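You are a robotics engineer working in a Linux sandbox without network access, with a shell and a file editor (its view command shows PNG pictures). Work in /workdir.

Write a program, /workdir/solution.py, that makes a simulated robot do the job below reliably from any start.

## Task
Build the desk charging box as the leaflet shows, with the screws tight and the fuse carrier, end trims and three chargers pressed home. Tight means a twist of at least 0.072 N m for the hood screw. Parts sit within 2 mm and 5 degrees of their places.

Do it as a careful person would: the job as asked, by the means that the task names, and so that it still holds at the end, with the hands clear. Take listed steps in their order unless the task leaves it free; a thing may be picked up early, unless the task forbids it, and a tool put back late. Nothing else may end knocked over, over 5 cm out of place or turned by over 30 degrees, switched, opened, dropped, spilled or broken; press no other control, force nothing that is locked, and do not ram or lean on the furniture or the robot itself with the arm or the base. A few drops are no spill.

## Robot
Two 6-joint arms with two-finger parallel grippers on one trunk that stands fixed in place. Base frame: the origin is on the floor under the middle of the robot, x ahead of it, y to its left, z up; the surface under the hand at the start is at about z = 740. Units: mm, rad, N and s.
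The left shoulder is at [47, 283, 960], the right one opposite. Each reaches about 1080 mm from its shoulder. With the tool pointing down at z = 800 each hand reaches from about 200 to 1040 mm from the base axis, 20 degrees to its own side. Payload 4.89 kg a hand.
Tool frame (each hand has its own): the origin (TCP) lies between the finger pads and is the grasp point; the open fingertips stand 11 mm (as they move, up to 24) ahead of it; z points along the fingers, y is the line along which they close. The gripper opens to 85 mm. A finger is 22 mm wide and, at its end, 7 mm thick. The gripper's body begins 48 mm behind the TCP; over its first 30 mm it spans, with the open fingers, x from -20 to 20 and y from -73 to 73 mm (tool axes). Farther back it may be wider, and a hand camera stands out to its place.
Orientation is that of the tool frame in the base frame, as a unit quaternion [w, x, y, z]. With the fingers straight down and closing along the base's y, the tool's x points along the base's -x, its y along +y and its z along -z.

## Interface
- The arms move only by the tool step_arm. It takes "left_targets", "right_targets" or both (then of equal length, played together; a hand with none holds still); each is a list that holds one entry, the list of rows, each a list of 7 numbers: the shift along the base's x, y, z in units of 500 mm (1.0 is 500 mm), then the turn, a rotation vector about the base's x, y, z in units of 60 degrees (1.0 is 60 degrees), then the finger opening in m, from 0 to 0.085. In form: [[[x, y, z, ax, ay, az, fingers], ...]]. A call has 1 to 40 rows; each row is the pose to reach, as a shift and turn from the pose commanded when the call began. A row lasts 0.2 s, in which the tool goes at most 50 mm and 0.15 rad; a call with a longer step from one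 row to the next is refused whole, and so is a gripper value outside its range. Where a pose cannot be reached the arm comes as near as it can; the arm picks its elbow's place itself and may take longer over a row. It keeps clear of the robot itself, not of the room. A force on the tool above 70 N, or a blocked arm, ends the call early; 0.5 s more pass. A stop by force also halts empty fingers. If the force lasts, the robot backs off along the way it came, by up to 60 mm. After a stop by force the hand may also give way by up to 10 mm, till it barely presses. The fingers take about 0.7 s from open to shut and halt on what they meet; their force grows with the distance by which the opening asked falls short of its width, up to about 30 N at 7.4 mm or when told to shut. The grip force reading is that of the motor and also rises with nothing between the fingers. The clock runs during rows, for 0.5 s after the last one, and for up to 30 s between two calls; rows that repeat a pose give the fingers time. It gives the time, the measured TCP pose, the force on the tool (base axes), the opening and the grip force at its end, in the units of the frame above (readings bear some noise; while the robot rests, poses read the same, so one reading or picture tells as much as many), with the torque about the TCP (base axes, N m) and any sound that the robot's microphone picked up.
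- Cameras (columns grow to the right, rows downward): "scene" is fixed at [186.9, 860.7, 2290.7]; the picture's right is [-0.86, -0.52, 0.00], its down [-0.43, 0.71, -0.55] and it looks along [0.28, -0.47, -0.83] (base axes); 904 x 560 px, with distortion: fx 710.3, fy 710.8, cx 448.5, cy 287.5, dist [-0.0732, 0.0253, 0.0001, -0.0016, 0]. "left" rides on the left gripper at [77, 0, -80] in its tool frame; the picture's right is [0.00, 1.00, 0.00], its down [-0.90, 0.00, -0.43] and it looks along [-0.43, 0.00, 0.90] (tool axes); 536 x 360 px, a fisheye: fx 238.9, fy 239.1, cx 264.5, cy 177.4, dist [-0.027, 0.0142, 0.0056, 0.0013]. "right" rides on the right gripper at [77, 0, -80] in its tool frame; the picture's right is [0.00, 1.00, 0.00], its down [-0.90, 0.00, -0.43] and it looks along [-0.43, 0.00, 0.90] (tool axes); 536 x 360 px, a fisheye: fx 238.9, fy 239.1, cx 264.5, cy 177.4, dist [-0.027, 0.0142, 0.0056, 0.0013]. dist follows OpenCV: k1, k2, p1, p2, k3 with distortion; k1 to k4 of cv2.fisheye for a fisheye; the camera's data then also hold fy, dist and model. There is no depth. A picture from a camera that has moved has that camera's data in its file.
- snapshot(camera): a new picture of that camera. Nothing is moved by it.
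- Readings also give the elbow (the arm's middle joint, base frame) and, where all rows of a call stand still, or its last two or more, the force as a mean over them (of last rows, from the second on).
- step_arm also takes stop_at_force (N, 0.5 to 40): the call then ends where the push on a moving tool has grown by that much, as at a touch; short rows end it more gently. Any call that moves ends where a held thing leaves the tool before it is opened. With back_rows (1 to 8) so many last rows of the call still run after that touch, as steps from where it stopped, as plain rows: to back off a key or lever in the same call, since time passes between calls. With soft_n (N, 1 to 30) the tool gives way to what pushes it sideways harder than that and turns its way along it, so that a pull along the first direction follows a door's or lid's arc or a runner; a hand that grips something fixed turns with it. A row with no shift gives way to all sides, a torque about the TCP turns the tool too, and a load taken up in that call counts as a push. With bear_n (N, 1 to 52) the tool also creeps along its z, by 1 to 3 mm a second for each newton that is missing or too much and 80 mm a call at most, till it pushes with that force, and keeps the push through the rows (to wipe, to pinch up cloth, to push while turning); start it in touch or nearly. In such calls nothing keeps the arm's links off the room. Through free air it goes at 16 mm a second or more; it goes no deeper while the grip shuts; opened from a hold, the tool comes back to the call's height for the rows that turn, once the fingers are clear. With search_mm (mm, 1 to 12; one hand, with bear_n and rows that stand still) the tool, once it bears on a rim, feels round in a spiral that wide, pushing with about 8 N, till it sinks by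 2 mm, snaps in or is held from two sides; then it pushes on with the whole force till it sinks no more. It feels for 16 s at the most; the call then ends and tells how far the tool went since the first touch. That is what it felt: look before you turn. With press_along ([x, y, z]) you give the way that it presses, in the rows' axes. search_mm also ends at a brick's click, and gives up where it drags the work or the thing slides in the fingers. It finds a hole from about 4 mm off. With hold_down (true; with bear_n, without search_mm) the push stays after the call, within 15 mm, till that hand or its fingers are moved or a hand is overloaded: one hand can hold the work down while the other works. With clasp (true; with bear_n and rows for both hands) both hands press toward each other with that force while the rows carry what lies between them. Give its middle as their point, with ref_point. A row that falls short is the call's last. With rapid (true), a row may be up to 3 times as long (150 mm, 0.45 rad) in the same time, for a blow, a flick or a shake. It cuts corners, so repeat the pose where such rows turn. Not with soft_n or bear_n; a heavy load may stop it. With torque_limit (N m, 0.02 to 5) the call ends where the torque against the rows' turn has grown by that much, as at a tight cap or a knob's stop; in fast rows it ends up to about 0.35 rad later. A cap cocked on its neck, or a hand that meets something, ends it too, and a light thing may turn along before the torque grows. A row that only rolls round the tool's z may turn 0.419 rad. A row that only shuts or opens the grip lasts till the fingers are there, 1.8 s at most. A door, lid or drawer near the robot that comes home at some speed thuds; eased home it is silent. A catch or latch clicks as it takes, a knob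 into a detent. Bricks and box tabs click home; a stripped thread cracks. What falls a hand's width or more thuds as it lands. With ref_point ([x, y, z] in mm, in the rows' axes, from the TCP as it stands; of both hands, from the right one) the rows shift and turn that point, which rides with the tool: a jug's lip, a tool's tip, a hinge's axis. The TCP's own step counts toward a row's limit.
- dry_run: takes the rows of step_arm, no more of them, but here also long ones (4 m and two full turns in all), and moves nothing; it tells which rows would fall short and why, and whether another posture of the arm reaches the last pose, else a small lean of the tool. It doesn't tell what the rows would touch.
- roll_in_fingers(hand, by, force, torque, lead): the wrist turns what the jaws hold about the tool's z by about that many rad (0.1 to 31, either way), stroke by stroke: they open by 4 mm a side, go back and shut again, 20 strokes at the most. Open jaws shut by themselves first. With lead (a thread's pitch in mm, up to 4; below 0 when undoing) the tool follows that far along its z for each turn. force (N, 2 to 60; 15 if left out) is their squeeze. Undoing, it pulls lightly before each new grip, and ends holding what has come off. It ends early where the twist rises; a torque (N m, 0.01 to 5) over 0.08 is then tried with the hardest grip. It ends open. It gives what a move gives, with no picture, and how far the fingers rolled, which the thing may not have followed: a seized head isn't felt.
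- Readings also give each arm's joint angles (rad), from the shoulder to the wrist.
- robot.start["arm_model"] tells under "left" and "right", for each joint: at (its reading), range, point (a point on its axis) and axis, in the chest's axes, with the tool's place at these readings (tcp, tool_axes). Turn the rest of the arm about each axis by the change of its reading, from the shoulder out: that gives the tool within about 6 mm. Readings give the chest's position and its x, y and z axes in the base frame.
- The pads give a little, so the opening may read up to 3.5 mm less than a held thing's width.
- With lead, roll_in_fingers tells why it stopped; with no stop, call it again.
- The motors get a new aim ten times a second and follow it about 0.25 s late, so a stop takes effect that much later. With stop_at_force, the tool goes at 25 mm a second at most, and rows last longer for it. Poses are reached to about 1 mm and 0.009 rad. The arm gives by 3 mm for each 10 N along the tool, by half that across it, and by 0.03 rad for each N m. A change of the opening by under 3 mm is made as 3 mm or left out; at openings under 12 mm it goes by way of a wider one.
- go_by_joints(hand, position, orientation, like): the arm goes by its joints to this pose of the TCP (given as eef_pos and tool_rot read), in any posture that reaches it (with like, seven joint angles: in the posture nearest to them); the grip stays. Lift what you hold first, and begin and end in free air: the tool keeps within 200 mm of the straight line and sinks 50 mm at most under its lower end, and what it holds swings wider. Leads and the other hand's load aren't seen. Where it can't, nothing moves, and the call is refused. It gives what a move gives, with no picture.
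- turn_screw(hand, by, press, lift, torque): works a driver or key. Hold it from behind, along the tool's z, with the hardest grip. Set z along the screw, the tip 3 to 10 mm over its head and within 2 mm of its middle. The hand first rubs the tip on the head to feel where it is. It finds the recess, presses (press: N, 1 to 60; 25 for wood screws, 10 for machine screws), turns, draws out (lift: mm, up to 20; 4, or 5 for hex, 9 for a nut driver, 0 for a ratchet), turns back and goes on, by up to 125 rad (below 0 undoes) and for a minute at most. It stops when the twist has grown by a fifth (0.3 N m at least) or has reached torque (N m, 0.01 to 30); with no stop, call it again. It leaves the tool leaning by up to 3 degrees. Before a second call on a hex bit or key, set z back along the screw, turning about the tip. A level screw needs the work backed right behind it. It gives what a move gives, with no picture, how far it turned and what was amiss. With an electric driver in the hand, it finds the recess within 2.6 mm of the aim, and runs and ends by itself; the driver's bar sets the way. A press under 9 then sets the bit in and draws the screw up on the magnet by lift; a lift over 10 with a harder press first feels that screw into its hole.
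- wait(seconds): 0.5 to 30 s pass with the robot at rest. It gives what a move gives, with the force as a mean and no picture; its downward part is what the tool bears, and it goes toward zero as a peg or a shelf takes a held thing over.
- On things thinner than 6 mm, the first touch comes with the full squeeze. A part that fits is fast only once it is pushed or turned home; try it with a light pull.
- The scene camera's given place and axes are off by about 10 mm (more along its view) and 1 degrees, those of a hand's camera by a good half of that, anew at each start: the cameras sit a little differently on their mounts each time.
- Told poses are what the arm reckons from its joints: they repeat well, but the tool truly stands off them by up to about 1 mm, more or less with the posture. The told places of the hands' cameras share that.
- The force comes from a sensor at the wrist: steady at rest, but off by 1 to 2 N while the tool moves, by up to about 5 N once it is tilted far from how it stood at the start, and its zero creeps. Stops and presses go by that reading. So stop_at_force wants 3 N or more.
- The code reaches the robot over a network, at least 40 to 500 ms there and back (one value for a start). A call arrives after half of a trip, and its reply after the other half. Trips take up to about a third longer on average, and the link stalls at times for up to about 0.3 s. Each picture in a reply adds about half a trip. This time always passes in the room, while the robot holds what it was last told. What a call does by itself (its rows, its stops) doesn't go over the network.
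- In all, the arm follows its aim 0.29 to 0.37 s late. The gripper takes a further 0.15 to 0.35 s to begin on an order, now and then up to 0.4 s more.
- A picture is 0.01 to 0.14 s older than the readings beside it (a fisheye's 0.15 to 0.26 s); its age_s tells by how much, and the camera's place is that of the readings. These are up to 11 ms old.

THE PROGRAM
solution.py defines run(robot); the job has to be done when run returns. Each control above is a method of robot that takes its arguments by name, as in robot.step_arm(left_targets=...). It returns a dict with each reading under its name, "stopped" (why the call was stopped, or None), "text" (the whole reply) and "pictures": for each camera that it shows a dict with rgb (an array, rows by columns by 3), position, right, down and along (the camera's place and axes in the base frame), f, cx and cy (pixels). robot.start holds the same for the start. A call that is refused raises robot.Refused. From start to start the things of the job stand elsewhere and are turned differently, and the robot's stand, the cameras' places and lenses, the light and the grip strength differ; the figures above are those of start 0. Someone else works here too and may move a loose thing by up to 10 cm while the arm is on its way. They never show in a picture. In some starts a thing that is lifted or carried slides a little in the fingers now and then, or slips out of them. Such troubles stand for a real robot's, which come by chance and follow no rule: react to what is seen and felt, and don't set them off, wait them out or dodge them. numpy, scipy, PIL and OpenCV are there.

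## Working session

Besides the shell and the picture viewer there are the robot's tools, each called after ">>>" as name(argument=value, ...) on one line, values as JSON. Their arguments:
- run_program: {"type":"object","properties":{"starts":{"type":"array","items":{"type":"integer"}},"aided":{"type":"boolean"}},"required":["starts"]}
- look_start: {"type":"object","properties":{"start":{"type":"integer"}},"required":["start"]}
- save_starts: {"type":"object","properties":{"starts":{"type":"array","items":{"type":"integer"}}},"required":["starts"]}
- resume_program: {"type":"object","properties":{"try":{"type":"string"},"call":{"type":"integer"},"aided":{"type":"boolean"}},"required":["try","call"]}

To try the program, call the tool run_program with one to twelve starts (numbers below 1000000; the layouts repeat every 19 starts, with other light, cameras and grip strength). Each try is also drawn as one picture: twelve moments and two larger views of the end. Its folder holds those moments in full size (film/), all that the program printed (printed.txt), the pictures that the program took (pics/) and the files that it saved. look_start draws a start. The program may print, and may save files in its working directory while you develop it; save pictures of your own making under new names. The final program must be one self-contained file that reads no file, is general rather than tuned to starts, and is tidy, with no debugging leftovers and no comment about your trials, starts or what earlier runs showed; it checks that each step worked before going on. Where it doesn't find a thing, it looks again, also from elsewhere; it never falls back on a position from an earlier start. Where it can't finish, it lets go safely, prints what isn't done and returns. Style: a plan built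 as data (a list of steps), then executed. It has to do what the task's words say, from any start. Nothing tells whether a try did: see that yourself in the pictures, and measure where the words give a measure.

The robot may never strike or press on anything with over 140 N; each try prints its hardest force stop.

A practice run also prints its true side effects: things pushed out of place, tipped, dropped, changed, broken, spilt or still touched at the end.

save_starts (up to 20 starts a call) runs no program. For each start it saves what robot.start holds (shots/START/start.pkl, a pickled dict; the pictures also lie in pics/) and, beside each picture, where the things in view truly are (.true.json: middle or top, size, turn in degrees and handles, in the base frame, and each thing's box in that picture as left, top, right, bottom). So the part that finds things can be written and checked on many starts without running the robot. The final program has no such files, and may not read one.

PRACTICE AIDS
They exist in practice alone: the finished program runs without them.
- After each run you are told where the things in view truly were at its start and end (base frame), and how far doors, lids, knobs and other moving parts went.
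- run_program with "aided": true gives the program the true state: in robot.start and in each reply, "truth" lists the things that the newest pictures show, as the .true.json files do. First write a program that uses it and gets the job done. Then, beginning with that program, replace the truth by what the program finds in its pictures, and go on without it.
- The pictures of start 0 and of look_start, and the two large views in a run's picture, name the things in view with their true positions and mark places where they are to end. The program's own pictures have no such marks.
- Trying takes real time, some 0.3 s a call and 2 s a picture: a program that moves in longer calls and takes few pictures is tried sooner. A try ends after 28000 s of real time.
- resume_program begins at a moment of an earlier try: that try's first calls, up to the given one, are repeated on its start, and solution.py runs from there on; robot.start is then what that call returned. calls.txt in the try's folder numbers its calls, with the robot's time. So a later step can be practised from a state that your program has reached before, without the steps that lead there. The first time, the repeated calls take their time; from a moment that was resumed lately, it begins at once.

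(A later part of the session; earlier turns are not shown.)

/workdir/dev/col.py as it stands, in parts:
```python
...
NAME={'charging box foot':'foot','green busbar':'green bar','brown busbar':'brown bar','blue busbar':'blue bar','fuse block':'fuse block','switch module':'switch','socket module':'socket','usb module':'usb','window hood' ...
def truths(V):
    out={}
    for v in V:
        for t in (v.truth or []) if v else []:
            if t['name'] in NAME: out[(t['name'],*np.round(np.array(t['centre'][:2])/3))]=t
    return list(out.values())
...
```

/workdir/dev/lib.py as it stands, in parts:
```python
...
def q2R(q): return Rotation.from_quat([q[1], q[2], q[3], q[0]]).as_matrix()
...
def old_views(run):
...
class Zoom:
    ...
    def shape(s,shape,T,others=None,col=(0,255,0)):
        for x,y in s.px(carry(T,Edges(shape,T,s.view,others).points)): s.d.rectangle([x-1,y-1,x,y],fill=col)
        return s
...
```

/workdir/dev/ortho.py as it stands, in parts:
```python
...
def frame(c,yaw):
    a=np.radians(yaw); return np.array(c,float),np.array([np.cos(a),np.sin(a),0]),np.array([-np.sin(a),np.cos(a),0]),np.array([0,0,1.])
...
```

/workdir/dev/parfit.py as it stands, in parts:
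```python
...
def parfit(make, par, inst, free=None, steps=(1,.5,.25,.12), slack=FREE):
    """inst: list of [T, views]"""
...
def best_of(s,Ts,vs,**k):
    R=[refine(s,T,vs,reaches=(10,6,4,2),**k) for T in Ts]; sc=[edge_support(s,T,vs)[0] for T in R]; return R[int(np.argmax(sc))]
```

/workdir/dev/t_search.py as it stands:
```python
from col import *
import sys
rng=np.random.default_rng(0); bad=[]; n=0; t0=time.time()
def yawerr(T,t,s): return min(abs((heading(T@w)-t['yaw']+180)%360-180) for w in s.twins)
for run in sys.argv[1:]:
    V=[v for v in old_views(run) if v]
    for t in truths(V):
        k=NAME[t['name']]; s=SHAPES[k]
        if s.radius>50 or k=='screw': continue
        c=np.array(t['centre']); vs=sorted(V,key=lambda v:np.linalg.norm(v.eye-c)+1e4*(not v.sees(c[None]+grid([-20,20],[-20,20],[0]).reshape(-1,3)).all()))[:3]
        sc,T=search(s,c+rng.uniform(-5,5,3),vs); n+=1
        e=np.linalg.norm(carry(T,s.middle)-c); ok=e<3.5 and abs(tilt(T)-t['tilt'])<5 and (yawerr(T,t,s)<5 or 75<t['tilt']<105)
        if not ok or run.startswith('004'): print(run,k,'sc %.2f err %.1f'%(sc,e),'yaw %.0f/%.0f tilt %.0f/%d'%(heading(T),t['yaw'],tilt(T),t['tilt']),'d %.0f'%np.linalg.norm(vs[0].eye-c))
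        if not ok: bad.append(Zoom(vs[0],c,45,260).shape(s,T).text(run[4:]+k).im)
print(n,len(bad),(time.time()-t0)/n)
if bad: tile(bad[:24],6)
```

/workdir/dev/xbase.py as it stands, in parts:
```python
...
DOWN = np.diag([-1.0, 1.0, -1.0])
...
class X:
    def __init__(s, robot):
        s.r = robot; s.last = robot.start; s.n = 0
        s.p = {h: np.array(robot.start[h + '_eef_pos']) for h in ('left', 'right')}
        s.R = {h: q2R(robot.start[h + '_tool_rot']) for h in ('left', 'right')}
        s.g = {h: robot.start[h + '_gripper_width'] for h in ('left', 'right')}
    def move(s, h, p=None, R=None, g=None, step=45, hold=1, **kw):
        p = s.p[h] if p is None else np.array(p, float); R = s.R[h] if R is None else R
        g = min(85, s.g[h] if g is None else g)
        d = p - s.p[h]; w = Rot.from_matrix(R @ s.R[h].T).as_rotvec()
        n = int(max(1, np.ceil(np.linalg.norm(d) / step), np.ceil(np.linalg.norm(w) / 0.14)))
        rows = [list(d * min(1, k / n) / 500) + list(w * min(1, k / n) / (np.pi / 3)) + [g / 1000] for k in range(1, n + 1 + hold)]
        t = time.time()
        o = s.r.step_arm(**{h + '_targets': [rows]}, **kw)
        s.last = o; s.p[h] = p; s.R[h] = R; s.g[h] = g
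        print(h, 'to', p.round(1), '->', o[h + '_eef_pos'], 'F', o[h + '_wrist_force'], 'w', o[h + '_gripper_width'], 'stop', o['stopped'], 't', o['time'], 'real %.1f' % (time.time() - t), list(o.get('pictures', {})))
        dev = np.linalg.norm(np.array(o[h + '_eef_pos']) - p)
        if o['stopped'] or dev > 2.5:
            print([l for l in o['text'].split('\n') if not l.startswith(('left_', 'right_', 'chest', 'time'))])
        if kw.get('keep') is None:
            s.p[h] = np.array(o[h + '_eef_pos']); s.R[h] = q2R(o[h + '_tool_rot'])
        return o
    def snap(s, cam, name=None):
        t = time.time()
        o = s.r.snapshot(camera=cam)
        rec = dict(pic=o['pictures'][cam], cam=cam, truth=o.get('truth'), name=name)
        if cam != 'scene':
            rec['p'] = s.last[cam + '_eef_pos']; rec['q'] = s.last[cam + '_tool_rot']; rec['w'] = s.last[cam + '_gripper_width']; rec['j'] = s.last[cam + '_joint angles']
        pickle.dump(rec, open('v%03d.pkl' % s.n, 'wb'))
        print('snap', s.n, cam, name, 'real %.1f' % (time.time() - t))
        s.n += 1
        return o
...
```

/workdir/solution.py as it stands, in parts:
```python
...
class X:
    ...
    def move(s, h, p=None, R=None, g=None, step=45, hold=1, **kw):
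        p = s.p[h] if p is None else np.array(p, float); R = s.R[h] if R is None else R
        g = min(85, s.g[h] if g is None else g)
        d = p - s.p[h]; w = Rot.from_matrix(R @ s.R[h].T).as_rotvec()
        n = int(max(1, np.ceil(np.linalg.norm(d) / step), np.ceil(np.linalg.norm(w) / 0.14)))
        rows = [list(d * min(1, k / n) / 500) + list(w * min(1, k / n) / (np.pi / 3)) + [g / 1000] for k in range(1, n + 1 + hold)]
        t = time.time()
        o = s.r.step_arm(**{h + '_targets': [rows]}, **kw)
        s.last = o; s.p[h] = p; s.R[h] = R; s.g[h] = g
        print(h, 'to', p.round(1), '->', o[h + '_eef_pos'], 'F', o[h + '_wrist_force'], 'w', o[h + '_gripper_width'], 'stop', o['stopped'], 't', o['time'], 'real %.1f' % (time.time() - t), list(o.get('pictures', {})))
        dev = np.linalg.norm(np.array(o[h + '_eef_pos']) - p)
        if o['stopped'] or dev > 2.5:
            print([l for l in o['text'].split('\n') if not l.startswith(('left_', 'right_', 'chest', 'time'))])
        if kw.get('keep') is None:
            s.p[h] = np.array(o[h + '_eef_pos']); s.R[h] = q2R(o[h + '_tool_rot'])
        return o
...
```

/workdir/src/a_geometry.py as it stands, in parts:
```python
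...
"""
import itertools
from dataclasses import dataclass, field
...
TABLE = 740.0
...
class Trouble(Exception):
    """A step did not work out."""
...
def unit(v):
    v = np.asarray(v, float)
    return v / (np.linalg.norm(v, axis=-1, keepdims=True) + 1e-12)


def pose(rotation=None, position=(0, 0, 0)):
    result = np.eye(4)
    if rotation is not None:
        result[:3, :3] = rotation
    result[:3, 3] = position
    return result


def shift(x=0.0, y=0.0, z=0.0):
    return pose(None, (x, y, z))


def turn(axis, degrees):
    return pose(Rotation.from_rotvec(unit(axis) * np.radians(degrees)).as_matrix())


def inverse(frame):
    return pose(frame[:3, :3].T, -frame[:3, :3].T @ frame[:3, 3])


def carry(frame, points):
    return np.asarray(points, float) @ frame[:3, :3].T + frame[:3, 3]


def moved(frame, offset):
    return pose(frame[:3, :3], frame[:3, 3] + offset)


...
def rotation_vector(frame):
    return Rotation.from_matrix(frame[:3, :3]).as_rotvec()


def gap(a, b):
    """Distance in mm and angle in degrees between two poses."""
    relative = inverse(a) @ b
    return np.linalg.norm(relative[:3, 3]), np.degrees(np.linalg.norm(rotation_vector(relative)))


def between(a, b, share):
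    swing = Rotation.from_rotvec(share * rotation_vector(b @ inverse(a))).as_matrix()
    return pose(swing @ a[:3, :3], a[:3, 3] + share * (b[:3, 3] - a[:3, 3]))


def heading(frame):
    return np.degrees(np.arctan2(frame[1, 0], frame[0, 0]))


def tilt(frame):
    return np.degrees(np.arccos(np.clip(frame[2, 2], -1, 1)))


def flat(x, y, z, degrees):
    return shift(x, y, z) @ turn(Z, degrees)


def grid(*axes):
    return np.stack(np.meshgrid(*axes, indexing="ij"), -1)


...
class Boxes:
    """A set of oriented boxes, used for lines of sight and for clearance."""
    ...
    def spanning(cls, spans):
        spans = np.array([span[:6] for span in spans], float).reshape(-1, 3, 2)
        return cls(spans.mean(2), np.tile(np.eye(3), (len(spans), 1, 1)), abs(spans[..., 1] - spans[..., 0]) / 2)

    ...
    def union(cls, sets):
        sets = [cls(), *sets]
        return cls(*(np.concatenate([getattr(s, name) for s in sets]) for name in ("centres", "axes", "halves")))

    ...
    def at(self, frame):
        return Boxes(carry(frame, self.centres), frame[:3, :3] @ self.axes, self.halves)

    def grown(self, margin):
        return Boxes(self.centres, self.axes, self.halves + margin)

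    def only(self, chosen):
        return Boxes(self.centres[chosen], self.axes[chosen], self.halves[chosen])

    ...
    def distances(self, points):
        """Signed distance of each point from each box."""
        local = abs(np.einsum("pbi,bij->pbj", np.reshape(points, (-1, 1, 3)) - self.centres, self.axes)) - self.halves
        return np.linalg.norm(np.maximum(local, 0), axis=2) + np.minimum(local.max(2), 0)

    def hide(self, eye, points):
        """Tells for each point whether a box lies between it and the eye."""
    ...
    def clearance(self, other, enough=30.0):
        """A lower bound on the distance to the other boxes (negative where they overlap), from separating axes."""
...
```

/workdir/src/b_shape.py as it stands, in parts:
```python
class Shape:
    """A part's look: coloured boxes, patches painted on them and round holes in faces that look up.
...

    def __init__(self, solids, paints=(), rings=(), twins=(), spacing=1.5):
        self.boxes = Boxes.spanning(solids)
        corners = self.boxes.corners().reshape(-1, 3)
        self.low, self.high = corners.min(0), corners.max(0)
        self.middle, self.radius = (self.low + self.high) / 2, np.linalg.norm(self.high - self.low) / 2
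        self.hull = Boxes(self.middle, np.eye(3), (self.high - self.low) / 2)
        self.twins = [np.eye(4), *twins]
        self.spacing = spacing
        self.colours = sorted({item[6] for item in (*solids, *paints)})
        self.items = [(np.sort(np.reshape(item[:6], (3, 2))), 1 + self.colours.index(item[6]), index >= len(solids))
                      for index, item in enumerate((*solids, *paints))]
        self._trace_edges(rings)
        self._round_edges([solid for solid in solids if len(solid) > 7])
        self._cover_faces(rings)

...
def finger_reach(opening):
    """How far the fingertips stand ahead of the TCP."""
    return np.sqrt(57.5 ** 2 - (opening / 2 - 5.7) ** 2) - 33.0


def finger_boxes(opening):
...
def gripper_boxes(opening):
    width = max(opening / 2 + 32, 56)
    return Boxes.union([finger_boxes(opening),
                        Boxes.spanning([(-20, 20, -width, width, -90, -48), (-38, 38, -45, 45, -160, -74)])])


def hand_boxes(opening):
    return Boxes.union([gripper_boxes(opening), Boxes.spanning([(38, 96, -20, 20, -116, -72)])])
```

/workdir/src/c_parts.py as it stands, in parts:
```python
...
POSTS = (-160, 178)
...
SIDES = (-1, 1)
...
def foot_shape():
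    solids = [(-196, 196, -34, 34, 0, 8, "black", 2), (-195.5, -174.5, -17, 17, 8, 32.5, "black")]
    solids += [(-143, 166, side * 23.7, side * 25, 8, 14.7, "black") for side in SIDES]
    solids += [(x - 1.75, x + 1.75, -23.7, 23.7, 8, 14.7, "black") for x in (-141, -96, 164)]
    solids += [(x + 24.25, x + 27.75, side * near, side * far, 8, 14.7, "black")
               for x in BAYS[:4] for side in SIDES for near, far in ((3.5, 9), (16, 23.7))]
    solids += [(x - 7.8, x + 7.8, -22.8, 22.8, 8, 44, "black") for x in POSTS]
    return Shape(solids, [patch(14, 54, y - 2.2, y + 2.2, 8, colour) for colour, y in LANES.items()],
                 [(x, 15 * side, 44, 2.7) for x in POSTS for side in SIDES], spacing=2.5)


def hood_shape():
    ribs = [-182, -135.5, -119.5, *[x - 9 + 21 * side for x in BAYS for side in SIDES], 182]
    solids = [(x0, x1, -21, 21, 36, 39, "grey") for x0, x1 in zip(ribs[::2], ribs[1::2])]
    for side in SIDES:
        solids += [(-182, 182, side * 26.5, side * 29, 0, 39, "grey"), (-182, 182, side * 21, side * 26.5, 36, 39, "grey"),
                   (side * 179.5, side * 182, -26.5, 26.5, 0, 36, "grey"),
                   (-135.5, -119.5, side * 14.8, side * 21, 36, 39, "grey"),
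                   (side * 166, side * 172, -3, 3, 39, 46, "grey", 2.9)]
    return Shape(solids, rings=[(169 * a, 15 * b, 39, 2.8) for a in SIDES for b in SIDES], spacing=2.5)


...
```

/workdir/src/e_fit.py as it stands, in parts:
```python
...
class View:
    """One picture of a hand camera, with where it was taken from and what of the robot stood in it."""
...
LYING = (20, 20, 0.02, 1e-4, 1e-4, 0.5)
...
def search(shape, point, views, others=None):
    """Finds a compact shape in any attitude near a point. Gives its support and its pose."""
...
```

```bash
cd /workdir
cat > src/g_arm.py <<'E'


# ---------------------------------------------------------------- arms

UPPER_ARM, FOREARM, WRIST_ASIDE, WRIST_AHEAD, TOOL_LENGTH = 425.0, 392.0, 127.0, 100.0, 242.0
OPEN = 85.0


class Arm:
    """One arm: its readings, its kinematics and the rows that move it."""

    def __init__(self, robot, name):
        self.robot, self.name = robot, name
        self.sign = -1 if name == "left" else 1
        model = robot.start["arm_model"][name]
        self.base = np.array(robot.start["chest position"]) + model["point"][0]
        self.limits = np.delete(np.array(model["range"]), 2, axis=0) + (0.06, -0.06)
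        self.limits[4] = 0.3, np.pi - 0.3
        self.asked = OPEN
        self.mount, self.white = MOUNT, np.full(3, 140.0)
        self.held = self.grip = None
        self.read(robot.start)

    def read(self, reply):
        w, x, y, z = reply[self.name + "_tool_rot"]
        self.tool = pose(Rotation.from_quat([x, y, z, w]).as_matrix(), reply[self.name + "_eef_pos"])
        self.opening = float(reply[self.name + "_gripper_width"])
        self.force = np.array(reply[self.name + "_wrist_force"], float)
        self.joints = np.delete(np.array(reply[self.name + "_joint angles"], float), 2)
        return reply

    def solve(self, tool):
        """Joint angles for a tool pose, elbow up; None where it is out of reach."""
        along = tool[:3, 2]
        wrist = tool[:3, 3] - TOOL_LENGTH * along - self.base
        radius = np.hypot(*wrist[:2])
        if radius < 2 * WRIST_ASIDE:
            return None
        azimuth = np.arctan2(wrist[1], wrist[0]) - np.arcsin(self.sign * WRIST_ASIDE / radius)
        ahead, aside = np.array([[np.cos(azimuth), np.sin(azimuth), 0], [-np.sin(azimuth), np.cos(azimuth), 0]])
        link = unit(np.cross(along, aside))
        out, up = (wrist - WRIST_AHEAD * link) @ ahead, (wrist - WRIST_AHEAD * link)[2]
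        bend = (out ** 2 + up ** 2 - UPPER_ARM ** 2 - FOREARM ** 2) / (2 * UPPER_ARM * FOREARM)
        if abs(bend) > 1:
            return None
        elbow = np.arccos(bend)
        lift = np.arctan2(out, up) - np.arctan2(FOREARM * np.sin(elbow), UPPER_ARM + FOREARM * bend)
        joints = np.array([self.sign * azimuth, lift, elbow, lift + elbow - np.arctan2(-link[2], link @ ahead),
                           np.arccos(np.clip(self.sign * along @ aside, -1, 1)),
                           self.sign * np.arctan2(link @ tool[:3, 1], -link @ tool[:3, 0])])
        return joints if ((joints >= self.limits[:, 0]) & (joints <= self.limits[:, 1])).all() else None

    def _frames(self, joints):
        swing, lift, elbow, pitch, yaw, roll = joints
        plane = pose(None, self.base) @ turn(Z, np.degrees(self.sign * swing))
        upper = plane @ turn(Y, np.degrees(lift))
        fore = upper @ shift(z=UPPER_ARM) @ turn(Y, np.degrees(elbow))
        wrist = fore @ shift(z=FOREARM) @ turn(Y, -np.degrees(pitch))
        flange = wrist @ shift(WRIST_AHEAD, self.sign * WRIST_ASIDE) @ turn(X, self.sign * (90 - np.degrees(yaw))) @ DOWN
        return upper, fore, wrist, flange @ turn(Z, self.sign * np.degrees(roll)) @ shift(z=TOOL_LENGTH)

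    def forward(self, joints):
        return self._frames(joints)[-1]

    def links(self, joints):
        """Boxes round upper arm, forearm and wrist."""
        upper, fore, wrist, tool = self._frames(joints)
        s = self.sign
        return Boxes.union([
            Boxes.spanning([(-55, 55, s * 80, s * 200, -60, UPPER_ARM + 60)]).at(upper),
            Boxes.spanning([(-42, 42, -45, 45, -55, FOREARM)]).at(fore),
            Boxes.spanning([(-40, 40, -s * 60, s * 85, -40, 40), (-58, 60, s * 87, s * 167, -40, 40)]).at(wrist),
            Boxes.spanning([(-38, 38, -38, 38, -TOOL_LENGTH - 58, -150)]).at(tool)])

    def load(self):
        """What the hand holds, in the tool frame."""
        return Boxes() if self.held is None else self.held.shape.bulk.at(inverse(self.grip))

    def body(self):
        return Boxes.union([self.links(self.joints), hand_boxes(self.opening).at(self.tool), self.load().at(self.tool)])

    def line(self, start, end, pace=40.0):
        distance, angle = gap(start, end)
        count = int(max(distance / pace, angle / 7.5)) + 1
        return [between(start, end, (k + 1) / count) for k in range(count)]

    def sweep(self, start, end):
        """Joint angles on the straight way between two postures, one for each row."""
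        fine = [self.forward(joints) for joints in np.linspace(start, end, 7)]
        steps = np.array([gap(a, b) for a, b in zip(fine, fine[1:])])
        count = int(6 * (steps / (43, 7.8)).max()) + 1
        return list(np.linspace(start, end, count + 1)[1:])

    def send(self, poses, **options):
        """Plays poses as rows. Gives why it stopped, or None."""
        for first in range(0, len(poses), 20):
            rows = [[*(p[:3, 3] - self.tool[:3, 3]) / 500, *rotation_vector(p @ inverse(self.tool)) / (np.pi / 3),
                     self.asked / 1000] for p in poses[first:first + 20]]
            reply = self.read(self.robot.step_arm(**{self.name + "_targets": [np.array(rows).tolist()]}, **options))
            if reply["stopped"]:
                return reply["stopped"]
            if first + 20 < len(poses) and gap(self.tool, poses[first + 19])[0] > 6:
                return "fell short"
        return None

    def slide(self, target, pace=40.0, **options):
        """A straight move."""
        return self.send(self.line(self.tool, target, pace) + [target], **options)

    def settle(self, target, within=0.3):
        for _ in range(2):
            distance, angle = gap(self.tool, target)
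            if distance > within or angle > 0.25:
                self.slide(target)

    def fingers(self, opening):
        self.asked = float(np.clip(opening, 0, OPEN))
        self.send([self.tool] * 3)

    def rest(self):
        """The force on the tool at rest."""
        self.read(self.robot.wait(seconds=0.5))
        return self.force
E
python3 - <<'E'
s=open('/workdir/src/b_shape.py').read()
s=s.replace("    def __init__(self, solids, paints=(), rings=(), twins=(), spacing=1.5):","    def __init__(self, solids, paints=(), rings=(), twins=(), spacing=1.5, bulk=None):")
s=s.replace("        self.hull = Boxes(self.middle, np.eye(3), (self.high - self.low) / 2)\n","        self.bulk = self.boxes if bulk is None else Boxes.spanning(bulk)\n")
open('/workdir/src/b_shape.py','w').write(s)
s=open('/workdir/src/c_parts.py').read()
s=s.replace("""[(x, 15 * side, 44, 2.7) for x in POSTS for side in SIDES], spacing=2.5)""","""[(x, 15 * side, 44, 2.7) for x in POSTS for side in SIDES], spacing=2.5,
                 bulk=[*solids[:2], (-143, 166, -25, 25, 8, 14.7), *solids[-2:]])""")
s=s.replace("""for b in SIDES], spacing=2.5)""","""for b in SIDES], spacing=2.5,
                 bulk=[(-182, 182, -29, 29, 0, 39), *[solid for solid in solids if len(solid) > 7]])""")
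open('/workdir/src/c_parts.py','w').write(s)
E
cd dev; python3 - <<'E'
from lib import *
class R: start=pickle.load(open('/workdir/shots/0/start.pkl','rb'))
A={h:Arm(R,h) for h in ('left','right')}
E=[];F=[]
for f in sorted(glob.glob('/workdir/runs/00[46]_start[01]/v*.pkl')):
    v=pickle.load(open(f,'rb'))
    if v['cam']=='scene': continue
    a=A[v['cam']]; T=pose(q2R(v['q']),v['p']); j=np.delete(v['j'],2); s=a.solve(T)
    F.append(gap(a.forward(j),T)); 
    if s is None: print('none',j,T[:3,3])
    else: E.append(s-j)
print(abs(np.array(E)).max(0),np.max(F,0))
t=time.time()
for _ in range(200): a.solve(T)
print((time.time()-t)/200);t=time.time()
for _ in range(200): a.links(j)
print((time.time()-t)/200)
# boards
from parfit import *
V=old_views('004_start0')
def board(a,b,h): return Shape([(-a,a,-b,b,0,h,'wood')],spacing=4)
for c,ab,ids in (((800,335),(137,102),range(0,34)),((880,-15),(103,196),[*range(43,60),92,93,94]),((770,-345),(103,105),range(60,93))):
    vs=[V[i] for i in ids]; s=board(*ab,12); T=best_of(s,[flat(c[0]+dx,c[1]+dy,740,0) for dx in (-12,0,12) for dy in (-12,0,12)],vs[::3],slack=LYING)
    parfit(board,dict(a=ab[0],b=ab[1],h=12),[[T,vs]],steps=(3,2,1,.5),slack=LYING,free='ab')
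E
```

```text
none [-0.02  1.3   0.04  0.84  1.58 -0.01] [824.2 299.8 903.1]
none [0.09 1.42 0.04 1.46 1.57 0.03] [954.1 202.2 824.9]
none [0.35 1.41 0.06 1.47 1.57 0.35] [869.7 -15.5 825.1]
none [0.35 1.43 0.03 1.46 1.57 0.35] [869.1 -18.2 824.9]
none [0.18 1.39 0.04 1.44 1.57 0.17] [929.6 126.6 851.4]
none [0.18 1.4  0.02 1.43 1.57 0.19] [929.1 122.6 850.5]
none [0.19 1.4  0.02 1.44 1.57 0.19] [928.5 117.5 849.7]
none [-0.05  1.32  0.05  0.7   1.6  -0.04] [ 789.4 -330.5  892.8]
none [-0.04  1.11  0.04  1.16  1.57 -0.04] [ 904.5 -320.1 1068.3]
none [0.13 1.33 0.12 1.45 1.57 0.13] [ 937.2 -170.   863.6]
none [0.21 1.36 0.04 1.41 1.57 0.21] [915.2 -99.4 868.7]
none [0.38 0.36 1.93 2.63 1.52 3.  ] [582.8  55.8 906.4]
[0.02 0.01 0.01 0.01 0.01 0.01] [8.28 0.24]
5.5145025253295895e-05
0.00021435618400573732
{'a': 137, 'b': 102, 'h': 12} 0.493
   p [798.2 333.5 740. ] yaw 2.9 tilt 0.0
{'a': 103, 'b': 195, 'h': 12} 0.661
   p [883.3 -14.8 740. ] yaw 0.0 tilt 0.0
{'a': 103, 'b': 104.5, 'h': 12} 0.619
   p [ 766.7 -362.   739.9] yaw -0.3 tilt 0.0
```

```bash
cd /workdir; cat > src/h_grasps.py <<'E'


# ---------------------------------------------------------------- grasps

# For each kind: the axis along which the fingers close, and the piece of the part that they may take.
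MODULE_HOLDS = [(1, (-22.4, 22.4, -22.4, 22.4, 2, 36)), (0, (-22.4, 22.4, -22.4, 22.4, 20, 36))]
HOLDS = {
    "foot": [(1, (-60, 60, -34, 34, 0, 8))],
    "hood": [(1, (-30, 30, -29, 29, 0, 39))],
    "fuse block": [(axis, (-19, 19, -22.5, 22.5, 0, 26)) for axis in (1, 0, 2)],
    "fuse carrier": [(axis, (-6, 6, -13, 13, 0, 29)) for axis in (0, 1, 2)],
    "switch": MODULE_HOLDS, "socket": MODULE_HOLDS, "usb": MODULE_HOLDS,
    "trim": [(axis, (-11, 11, -28, 28, 0, 12)) for axis in (0, 1, 2)],
    "charger": [(axis, (-21.5, 21.5, -22, 22, 20, 48)) for axis in (1, 0)],
    "driver": [(1, (-17, 17, -19, 19, 130, 222))],
    **{colour + " bar": [(axis, (-45, 45, -2.5, 2.5, 0, 10 if colour == "green" else 18)) for axis in (1, 2)]
       for colour in LANES},
}


@dataclass(eq=False)
class Grasp:
    tool: np.ndarray    # the tool's pose in the part's frame
    width: float
    cost: float

    @property
    def slant(self):
        """Degrees between the fingers and the part's own downward direction."""
        return 180 - tilt(self.tool)


def make_grasps(kind):
    shape, grasps = SHAPES[kind], []
    for axis, span in HOLDS[kind]:
        box = Boxes.spanning([span])
        middle, half = box.centres[0], box.halves[0]
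        width, across = 2 * half[axis], np.eye(3)[axis]
        face = grid(*[[0] if k == axis else np.linspace(-0.95, 0.95, 20) * half[k] for k in range(3)]).reshape(-1, 3)
        area = 4 * half.prod() / half[axis]
        body = Boxes.union([hand_boxes(width).only(np.arange(11) % 4 > 1), hand_boxes(width).only(np.arange(11) > 7)])
        for degrees in range(0, 360, 15):
            along = turn(across, degrees)[:3, :3] @ (X if axis == 2 else -Z)
            aside = np.cross(across, along)
            extent, breadth = abs(along) @ half, abs(aside) @ half
            offsets = (0,) if degrees % 45 else (0, -max(8, breadth - 11), max(8, breadth - 11))
            for depth, offset in itertools.product((4, 6, 9, 13, 18, 24, 32, 45), offsets):
                tip = depth - extent
                under = (abs(face @ aside - offset) < 11) & (face @ along < tip) & (face @ along > tip - 37)
                touch = under.mean() * area
                if depth > 2 * extent + 3 or touch < min(80, 0.2 * area) or (depth > 32 and extent < 30):
                    continue
                centre = middle + along * (tip - finger_reach(width)) + aside * offset
                cost = 8 / np.sqrt(touch) + abs(offset) / 30 + 0.3 * (degrees % 90 > 0) + 0.2 * (axis != HOLDS[kind][0][0])
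                for side in SIDES:
                    tool = pose(np.column_stack([side * aside, side * across, along]), centre)
                    if body.at(tool).clearance(shape.bulk, 5) > 1.5:
                        grasps.append(Grasp(tool, width, cost))
    return sorted(grasps, key=lambda grasp: grasp.cost)


@functools.cache
def grasps_of(kind):
    return make_grasps(kind)


def back(tool, distance):
    return tool @ shift(z=-distance)


def swept_hand(width, play, distance=45):
    """The room that a hand needs to come in opened by this much a side, and to close."""
    opening = min(OPEN, width + 2 * play)
    wide = hand_boxes(opening)
    wide = Boxes(wide.centres - (0, 0, distance / 2), wide.axes, wide.halves + (0, 0, distance / 2))
    return Boxes.union([wide, finger_boxes(width)])
E
sed -i 's/^import itertools/import functools\nimport itertools/' src/a_geometry.py
cat > src/i_cell.py <<'E'


# ---------------------------------------------------------------- the work place

@dataclass(eq=False)
class Thing:
    kind: str
    place: np.ndarray
    seat: np.ndarray = None     # its pose on the foot, once it is fitted
    views: list = field(default_factory=list)

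    @property
    def shape(self):
        return SHAPES[self.kind]

    @property
    def centre(self):
        return carry(self.place, self.shape.middle)


class Cell:
    """Both arms, what is known of the things round them, and safe ways to move and to look."""

    def __init__(self, robot):
        self.robot = robot
        self.left, self.right = self.arms = Arm(robot, "left"), Arm(robot, "right")
        self.things = []
        self.room = Boxes.spanning([(0, 2000, -1500, 1500, TABLE - 100, TABLE)])

    def other(self, arm):
        return self.right if arm is self.left else self.left

    def all(self, kind):
        return [thing for thing in self.things if thing.kind == kind]

    def one(self, kind):
        if not self.all(kind):
            raise Trouble(f"the {kind} was not found")
        return self.all(kind)[0]

    def lying(self, *without):
        return [thing for thing in self.things if thing not in (*without, self.left.held, self.right.held)]

    def obstacles(self, *without):
        return Boxes.union([self.room, *[t.shape.bulk.at(t.place) for t in self.lying(*without)]])

    def screens(self, *without):
        """What may hide a thing from a camera."""
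        return Boxes.union([t.shape.boxes.at(t.place) for t in self.lying(*without)])

    def posture_fits(self, arm, tool, obstacles, margin=6.0):
        joints = arm.solve(tool)
        return joints is not None and arm.links(joints).clearance(obstacles, margin + 1) > margin

    # ---- moving

    def home(self, arm):
        return shift(400, 420 if arm is self.left else -320, 1090) @ DOWN

    def raised(self, arm, tool, height):
        """The pose at this height, drawn in toward the shoulder as far as reach demands."""
        lifted = moved(tool, Z * max(0.0, height - tool[2, 3]))
        inward = unit((arm.base - tool[:3, 3]) * (1, 1, 0))
        for distance in range(0, 200, 20):
            joints = arm.solve(moved(lifted, distance * inward))
            if joints is not None:
                return joints
        return None

    def routes(self, arm, goal):
        yield []
        home = arm.solve(self.home(arm))
        for through_home, height in itertools.product((False, True), (850, 890, 940, 1000, 1070, 1140)):
            first, last = self.raised(arm, arm.tool, height), self.raised(arm, goal, height)
            if through_home:
                yield [first, home, last]
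            else:
                yield from ([first], [last], [first, last])
        for distance, inward, height in itertools.product((0, 50), (0, 100, 200), (900, 1020, 1120)):
            first, last = (self.raised(arm, moved(back(tool, distance), -inward * X), height) for tool in (arm.tool, goal))
            yield [arm.solve(back(arm.tool, distance)), first, last, arm.solve(back(goal, distance))]

    def route(self, arm, goal, margin):
        """Rows of a way to the goal that keeps clear of everything, or None."""
        start, end = arm.solve(arm.tool), arm.solve(goal)
        start = arm.joints if start is None else start
        if end is None:
            return None
        obstacles = Boxes.union([self.obstacles(), self.other(arm).body()])
        hand = Boxes.union([hand_boxes(arm.opening), arm.load()])
        if arm.held is None:
            hand = Boxes.union([hand, finger_boxes(arm.asked)])

        def room(joints):
            return Boxes.union([hand.at(arm.forward(joints)), arm.links(joints)]).clearance(obstacles, margin)

        ends = [(arm.forward(joints), room(joints) - 1.5) for joints in (start, end)]

        def is_clear(joints):
            tool = arm.forward(joints)
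            return room(joints) >= min(margin, *[free + 0.12 * sum(gap(tool, at)) for at, free in ends])

        for vias in self.routes(arm, goal):
            if any(via is None for via in vias):
                continue
            stops = [start, *vias, end]
            legs = [arm.sweep(a, b) for a, b in zip(stops, stops[1:])]
            rows = [start, *itertools.chain(*legs)]
            if all(is_clear(a + (b - a) * share) for share in (1, 0.33, 0.67) for a, b in zip(rows, rows[1:])):
                return [arm.forward(joints) for leg in legs for joints in (*leg, leg[-1])]
        return None

    def park(self, arm):
        if gap(arm.tool, self.home(arm))[0] > 20:
            self.go(arm, self.home(arm), alone=False)

    def go(self, arm, goal, alone=True):
        if alone:
            self.park(self.other(arm))
        for _ in range(3):
            rows = self.route(arm, goal, 20.0) or self.route(arm, goal, 7.0)
            if rows is None:
                raise Trouble(f"no clear way for the {arm.name} arm")
            stopped = arm.send([*arm.line(arm.tool, rows[0])[:-1], *rows])
            if stopped and "force" in stopped:
                raise Trouble(f"the {arm.name} arm met something on its way")
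            if gap(arm.tool, goal)[0] < 4 and gap(arm.tool, goal)[1] < 2:
                return
        raise Trouble(f"the {arm.name} arm does not get to its goal")

    # ---- looking

    def picture(self, arm):
        picture = self.robot.snapshot(camera=arm.name)["pictures"][arm.name]
        axes = Rotation.from_matrix(np.column_stack([picture[key] for key in ("right", "down", "along")])).as_matrix()
        tool = pose(axes @ MOUNT[:3, :3].T, arm.tool[:3, 3])
        other = self.other(arm)
        screens = Boxes.union([gripper_boxes(arm.opening).grown(0.7).at(tool),
                               hand_boxes(other.opening).grown(1.5).at(other.tool), other.links(other.joints)])
        view = View(picture, tool, arm.mount, arm.white, screens)
        view.arm, view.picture = arm, picture
        return view

    def outlooks(self, arm, point, distance, avoid=()):
        """Tool poses that show a point well from about this distance, the handiest first."""
        obstacles, screens = self.obstacles(), Boxes.union([self.room, self.screens()])
        screens = screens.only(screens.distances(point)[0] > 12)
        hand = Boxes.union([hand_boxes(max(arm.opening, arm.asked)), arm.load()])
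        sight = arm.mount[:3, :3] @ unit((0, -0.16, 1))
        ring = point + 22 * np.array([X, Y, -X, -Y, 0 * Z])
        trials = []
        for yaw, pitch, stretch in itertools.product(range(0, 360, 30), (0, 15, -15, -30), (1, 1.3)):
            tool = turn(Z, yaw) @ turn(Y, pitch) @ DOWN
            eye = point - tool[:3, :3] @ sight * distance * stretch
            tool[:3, 3] = eye - tool[:3, :3] @ arm.mount[:3, 3]
            joints = arm.solve(tool)
            if joints is None:
                continue
            apart = min([np.degrees(np.arccos(np.clip(unit(eye - point) @ unit(seen - point), -1, 1))) for seen in avoid] + [45])
            effort = abs(joints - arm.joints) @ (0.6, 0.3, 0.2, 0.3, 0.3, 0.25)
            cost = effort + (45 - apart) / 14 + 3 * (stretch - 1) + abs(pitch + 8) / 60 + 3 * screens.hide(eye, ring).mean()
            trials.append((cost, tool, joints))
        for cost, tool, joints in sorted(trials, key=lambda trial: trial[0]):
            if Boxes.union([hand.at(tool), arm.links(joints)]).clearance(obstacles, 15) > 12:
                yield cost, tool

    def watcher(self, point):
        """The free hand on the point's side."""
        free = [arm for arm in self.arms if arm.held is None] or list(self.arms)
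        return min(free, key=lambda arm: np.linalg.norm(point - arm.base) - 60 * (gap(arm.tool, self.home(arm))[0] > 20))

    def look(self, point, distance=155.0, avoid=(), arm=None):
        arm = arm or self.watcher(point)
        if arm.held is None:
            arm.asked = OPEN
        for _, tool in itertools.islice(self.outlooks(arm, np.asarray(point, float), distance, avoid), 6):
            self.park(self.other(arm))
            if self.route(arm, tool, 7.0):
                self.go(arm, tool)
                return self.picture(arm)
        raise Trouble("no place to look from")

    def look_round(self, point, count=2, distance=155.0, arm=None):
        arm, views = arm or self.watcher(point), []
        while len(views) < count:
            views.append(self.look(point, distance, [view.eye for view in views], arm))
        return views
E
cat > dev/hooks.py <<'E'


# ======== dev hooks
import time as _time, pickle as _pickle, traceback as _tb, os as _os
np.set_printoptions(suppress=True, linewidth=200, precision=2)
_T0 = _time.time(); _N = [0, 0]; _LOG = open('log.txt', 'w'); _TRUTH = {}
def log(*a):
    print('[%d %.0fs]' % (_N[0], _time.time() - _T0), *a, file=_LOG, flush=True)
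def desc(T): return '%s y%.1f t%.1f' % (T[:3, 3].round(1), heading(T), tilt(T))
def rel(A, B):
    r = inverse(A) @ B; return '%s %s' % (r[:3, 3].round(2), np.degrees(rotation_vector(r)).round(1))
class _Spy:
    def __init__(s, r): s._r = r; s.start = r.start; s.Refused = r.Refused
    def __getattr__(s, k):
        f = getattr(s._r, k)
        def g(**kw):
            o = f(**kw); _N[0] += 1; s.last = o
            if o.get('truth'): s.truth = o['truth']
            if k == 'snapshot': return o
            h = kw.get('hand') or ('left' if 'left_targets' in kw else 'right' if 'right_targets' in kw else None)
            opt = {a: b for a, b in kw.items() if not a.endswith('_targets')}
            n = len(kw[h + '_targets'][0]) if k == 'step_arm' else ''
            extra = [l for l in o['text'].split('\n') if l and not l.startswith(('left_', 'right_', 'chest', 'time', 'truth')) and 'joints allow' not in l]
            hs = [h] if h else ['left', 'right']
            log('   ', k, n, opt or '', *['%s %s F%s w%s g%s' % (h[0], o[h + '_eef_pos'], o[h + '_wrist_force'], o[h + '_gripper_width'], o[h + '_grasp_force']) for h in hs if h + '_eef_pos' in o], 't', o.get('time'), ('STOP ' + str(o['stopped'])) if o['stopped'] else '', ' | '.join(extra)[:600])
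            return o
        return g
_picture = Cell.picture
def _pic(self, arm):
    v = _picture(self, arm); v.n = _N[1]; _N[1] += 1
    p = dict(v.picture); p['rgb'] = None
    _pickle.dump(dict(pic=p, png=cv2.imencode('.png', v.picture['rgb'])[1], tool=v.tool, mount=arm.mount, white=arm.white, hand=arm.name, screens=vars(v.screens), opening=arm.opening,
        things=[(t.kind, t.place) for t in self.lying()], held=[(a.held.kind, a.tool @ inverse(a.grip)) for a in self.arms if a.held is not None], truth=getattr(self.robot, 'truth', None), call=_N[0]), open('w%03d.pkl' % v.n, 'wb'))
    log('    picture', v.n, arm.name)
    return v
Cell.picture = _pic
E
cat > dev/build.sh <<'E'
#!/bin/bash
# build.sh [extra dev files...]  -> solution.py
cd /workdir; cat src/*.py "$@" > solution.py; python3 -c "import ast;ast.parse(open('/workdir/solution.py').read())" && wc -l solution.py
E
chmod +x dev/build.sh
cat >> dev/lib.py <<'E'
def load_view(run,n):
    d=pickle.load(open(glob.glob(f'/workdir/runs/{run}*')[0]+f'/w{n:03d}.pkl' if not os.path.isdir(f'/workdir/runs/{run}') else f'/workdir/runs/{run}/w{n:03d}.pkl','rb')); p=d['pic']; p['rgb']=cv2.imdecode(d['png'],1)
    v=View(p,d['tool'],d['mount'],d['white'],Boxes(**d['screens'])); v.d=d; v.n=n; v.picture=p; return v
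def load_views(run):
    r=run if os.path.isdir(f'/workdir/runs/{run}') else os.path.basename(glob.glob(f'/workdir/runs/{run}*')[0])
    return [load_view(r,n) for n in range(len(glob.glob(f'/workdir/runs/{r}/w*.pkl')))]
E
cd dev; python3 - <<'E'
from lib import *
for k in HOLDS:
    t=time.time(); g=grasps_of(k); top=[x for x in g if x.slant<1]
    print(k,len(g),'%.1fs'%(time.time()-t),[(round(x.width),round(x.tool[2,3]-finger_reach(x.width),1),round(x.cost,2)) for x in top[:12:2]])
E
```

```text
foot 76 0.0s [(68, np.float64(-1.0), np.float64(0.58)), (68, np.float64(2.0), np.float64(0.67)), (68, np.float64(4.0), np.float64(0.82)), (68, np.float64(-1.0), np.float64(2.21)), (68, np.float64(-1.0), np.float64(2.21)), (68, np.float64(2.0), np.float64(2.3))]
hood 164 0.0s [(58, np.float64(7.0), np.float64(0.29)), (58, np.float64(15.0), np.float64(0.34)), (58, np.float64(21.0), np.float64(0.39)), (58, np.float64(26.0), np.float64(0.44)), (58, np.float64(30.0), np.float64(0.52)), (58, np.float64(33.0), np.float64(0.68))]
fuse block 1164 0.1s [(45, np.float64(2.0), np.float64(0.35)), (45, np.float64(8.0), np.float64(0.39)), (45, np.float64(13.0), np.float64(0.46)), (38, np.float64(2.0), np.float64(0.55)), (45, np.float64(17.0), np.float64(0.56)), (38, np.float64(8.0), np.float64(0.6))]
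fuse carrier 1040 0.1s [(12, np.float64(-3.0), np.float64(0.33)), (12, np.float64(5.0), np.float64(0.35)), (12, np.float64(11.0), np.float64(0.42)), (12, np.float64(16.0), np.float64(0.49)), (12, np.float64(20.0), np.float64(0.59)), (26, np.float64(-3.0), np.float64(0.63))]
switch 690 0.1s [(45, np.float64(4.0), np.float64(0.3)), (45, np.float64(12.0), np.float64(0.35)), (45, np.float64(18.0), np.float64(0.39)), (45, np.float64(23.0), np.float64(0.46)), (45, np.float64(27.0), np.float64(0.58)), (45, np.float64(18.0), np.float64(0.62))]
socket 690 0.1s [(45, np.float64(4.0), np.float64(0.3)), (45, np.float64(12.0), np.float64(0.35)), (45, np.float64(18.0), np.float64(0.39)), (45, np.float64(23.0), np.float64(0.46)), (45, np.float64(27.0), np.float64(0.58)), (45, np.float64(18.0), np.float64(0.62))]
usb 690 0.1s [(45, np.float64(4.0), np.float64(0.3)), (45, np.float64(12.0), np.float64(0.35)), (45, np.float64(18.0), np.float64(0.39)), (45, np.float64(23.0), np.float64(0.46)), (45, np.float64(27.0), np.float64(0.58)), (45, np.float64(18.0), np.float64(0.62))]
trim 948 0.1s [(22, np.float64(-1.0), np.float64(0.49)), (22, np.float64(3.0), np.float64(0.56)), (22, np.float64(6.0), np.float64(0.69)), (56, np.float64(-1.0), np.float64(0.69)), (56, np.float64(3.0), np.float64(0.77)), (22, np.float64(8.0), np.float64(0.82))]
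charger 760 0.1s [(44, np.float64(24.0), np.float64(0.35)), (44, np.float64(30.0), np.float64(0.4)), (44, np.float64(35.0), np.float64(0.49)), (43, np.float64(24.0), np.float64(0.55)), (44, np.float64(39.0), np.float64(0.6)), (43, np.float64(30.0), np.float64(0.6))]
driver 270 0.0s [(38, np.float64(190.0), np.float64(0.31)), (38, np.float64(198.0), np.float64(0.37)), (38, np.float64(204.0), np.float64(0.41)), (38, np.float64(209.0), np.float64(0.48)), (38, np.float64(190.0), np.float64(0.58)), (38, np.float64(190.0), np.float64(0.58))]
green bar 172 0.0s [(5, np.float64(-3.0), np.float64(0.6)), (5, np.float64(1.0), np.float64(0.63)), (5, np.float64(4.0), np.float64(0.77)), (5, np.float64(-3.0), np.float64(1.67)), (5, np.float64(-3.0), np.float64(1.67)), (5, np.float64(1.0), np.float64(1.7))]
brown bar 200 0.1s [(5, np.float64(0.0), np.float64(0.44)), (5, np.float64(5.0), np.float64(0.53)), (5, np.float64(9.0), np.float64(0.63)), (5, np.float64(12.0), np.float64(0.75)), (5, np.float64(0.0), np.float64(1.53)), (5, np.float64(0.0), np.float64(1.53))]
blue bar 200 0.1s [(5, np.float64(0.0), np.float64(0.44)), (5, np.float64(5.0), np.float64(0.53)), (5, np.float64(9.0), np.float64(0.63)), (5, np.float64(12.0), np.float64(0.75)), (5, np.float64(0.0), np.float64(1.53)), (5, np.float64(0.0), np.float64(1.53))]
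```

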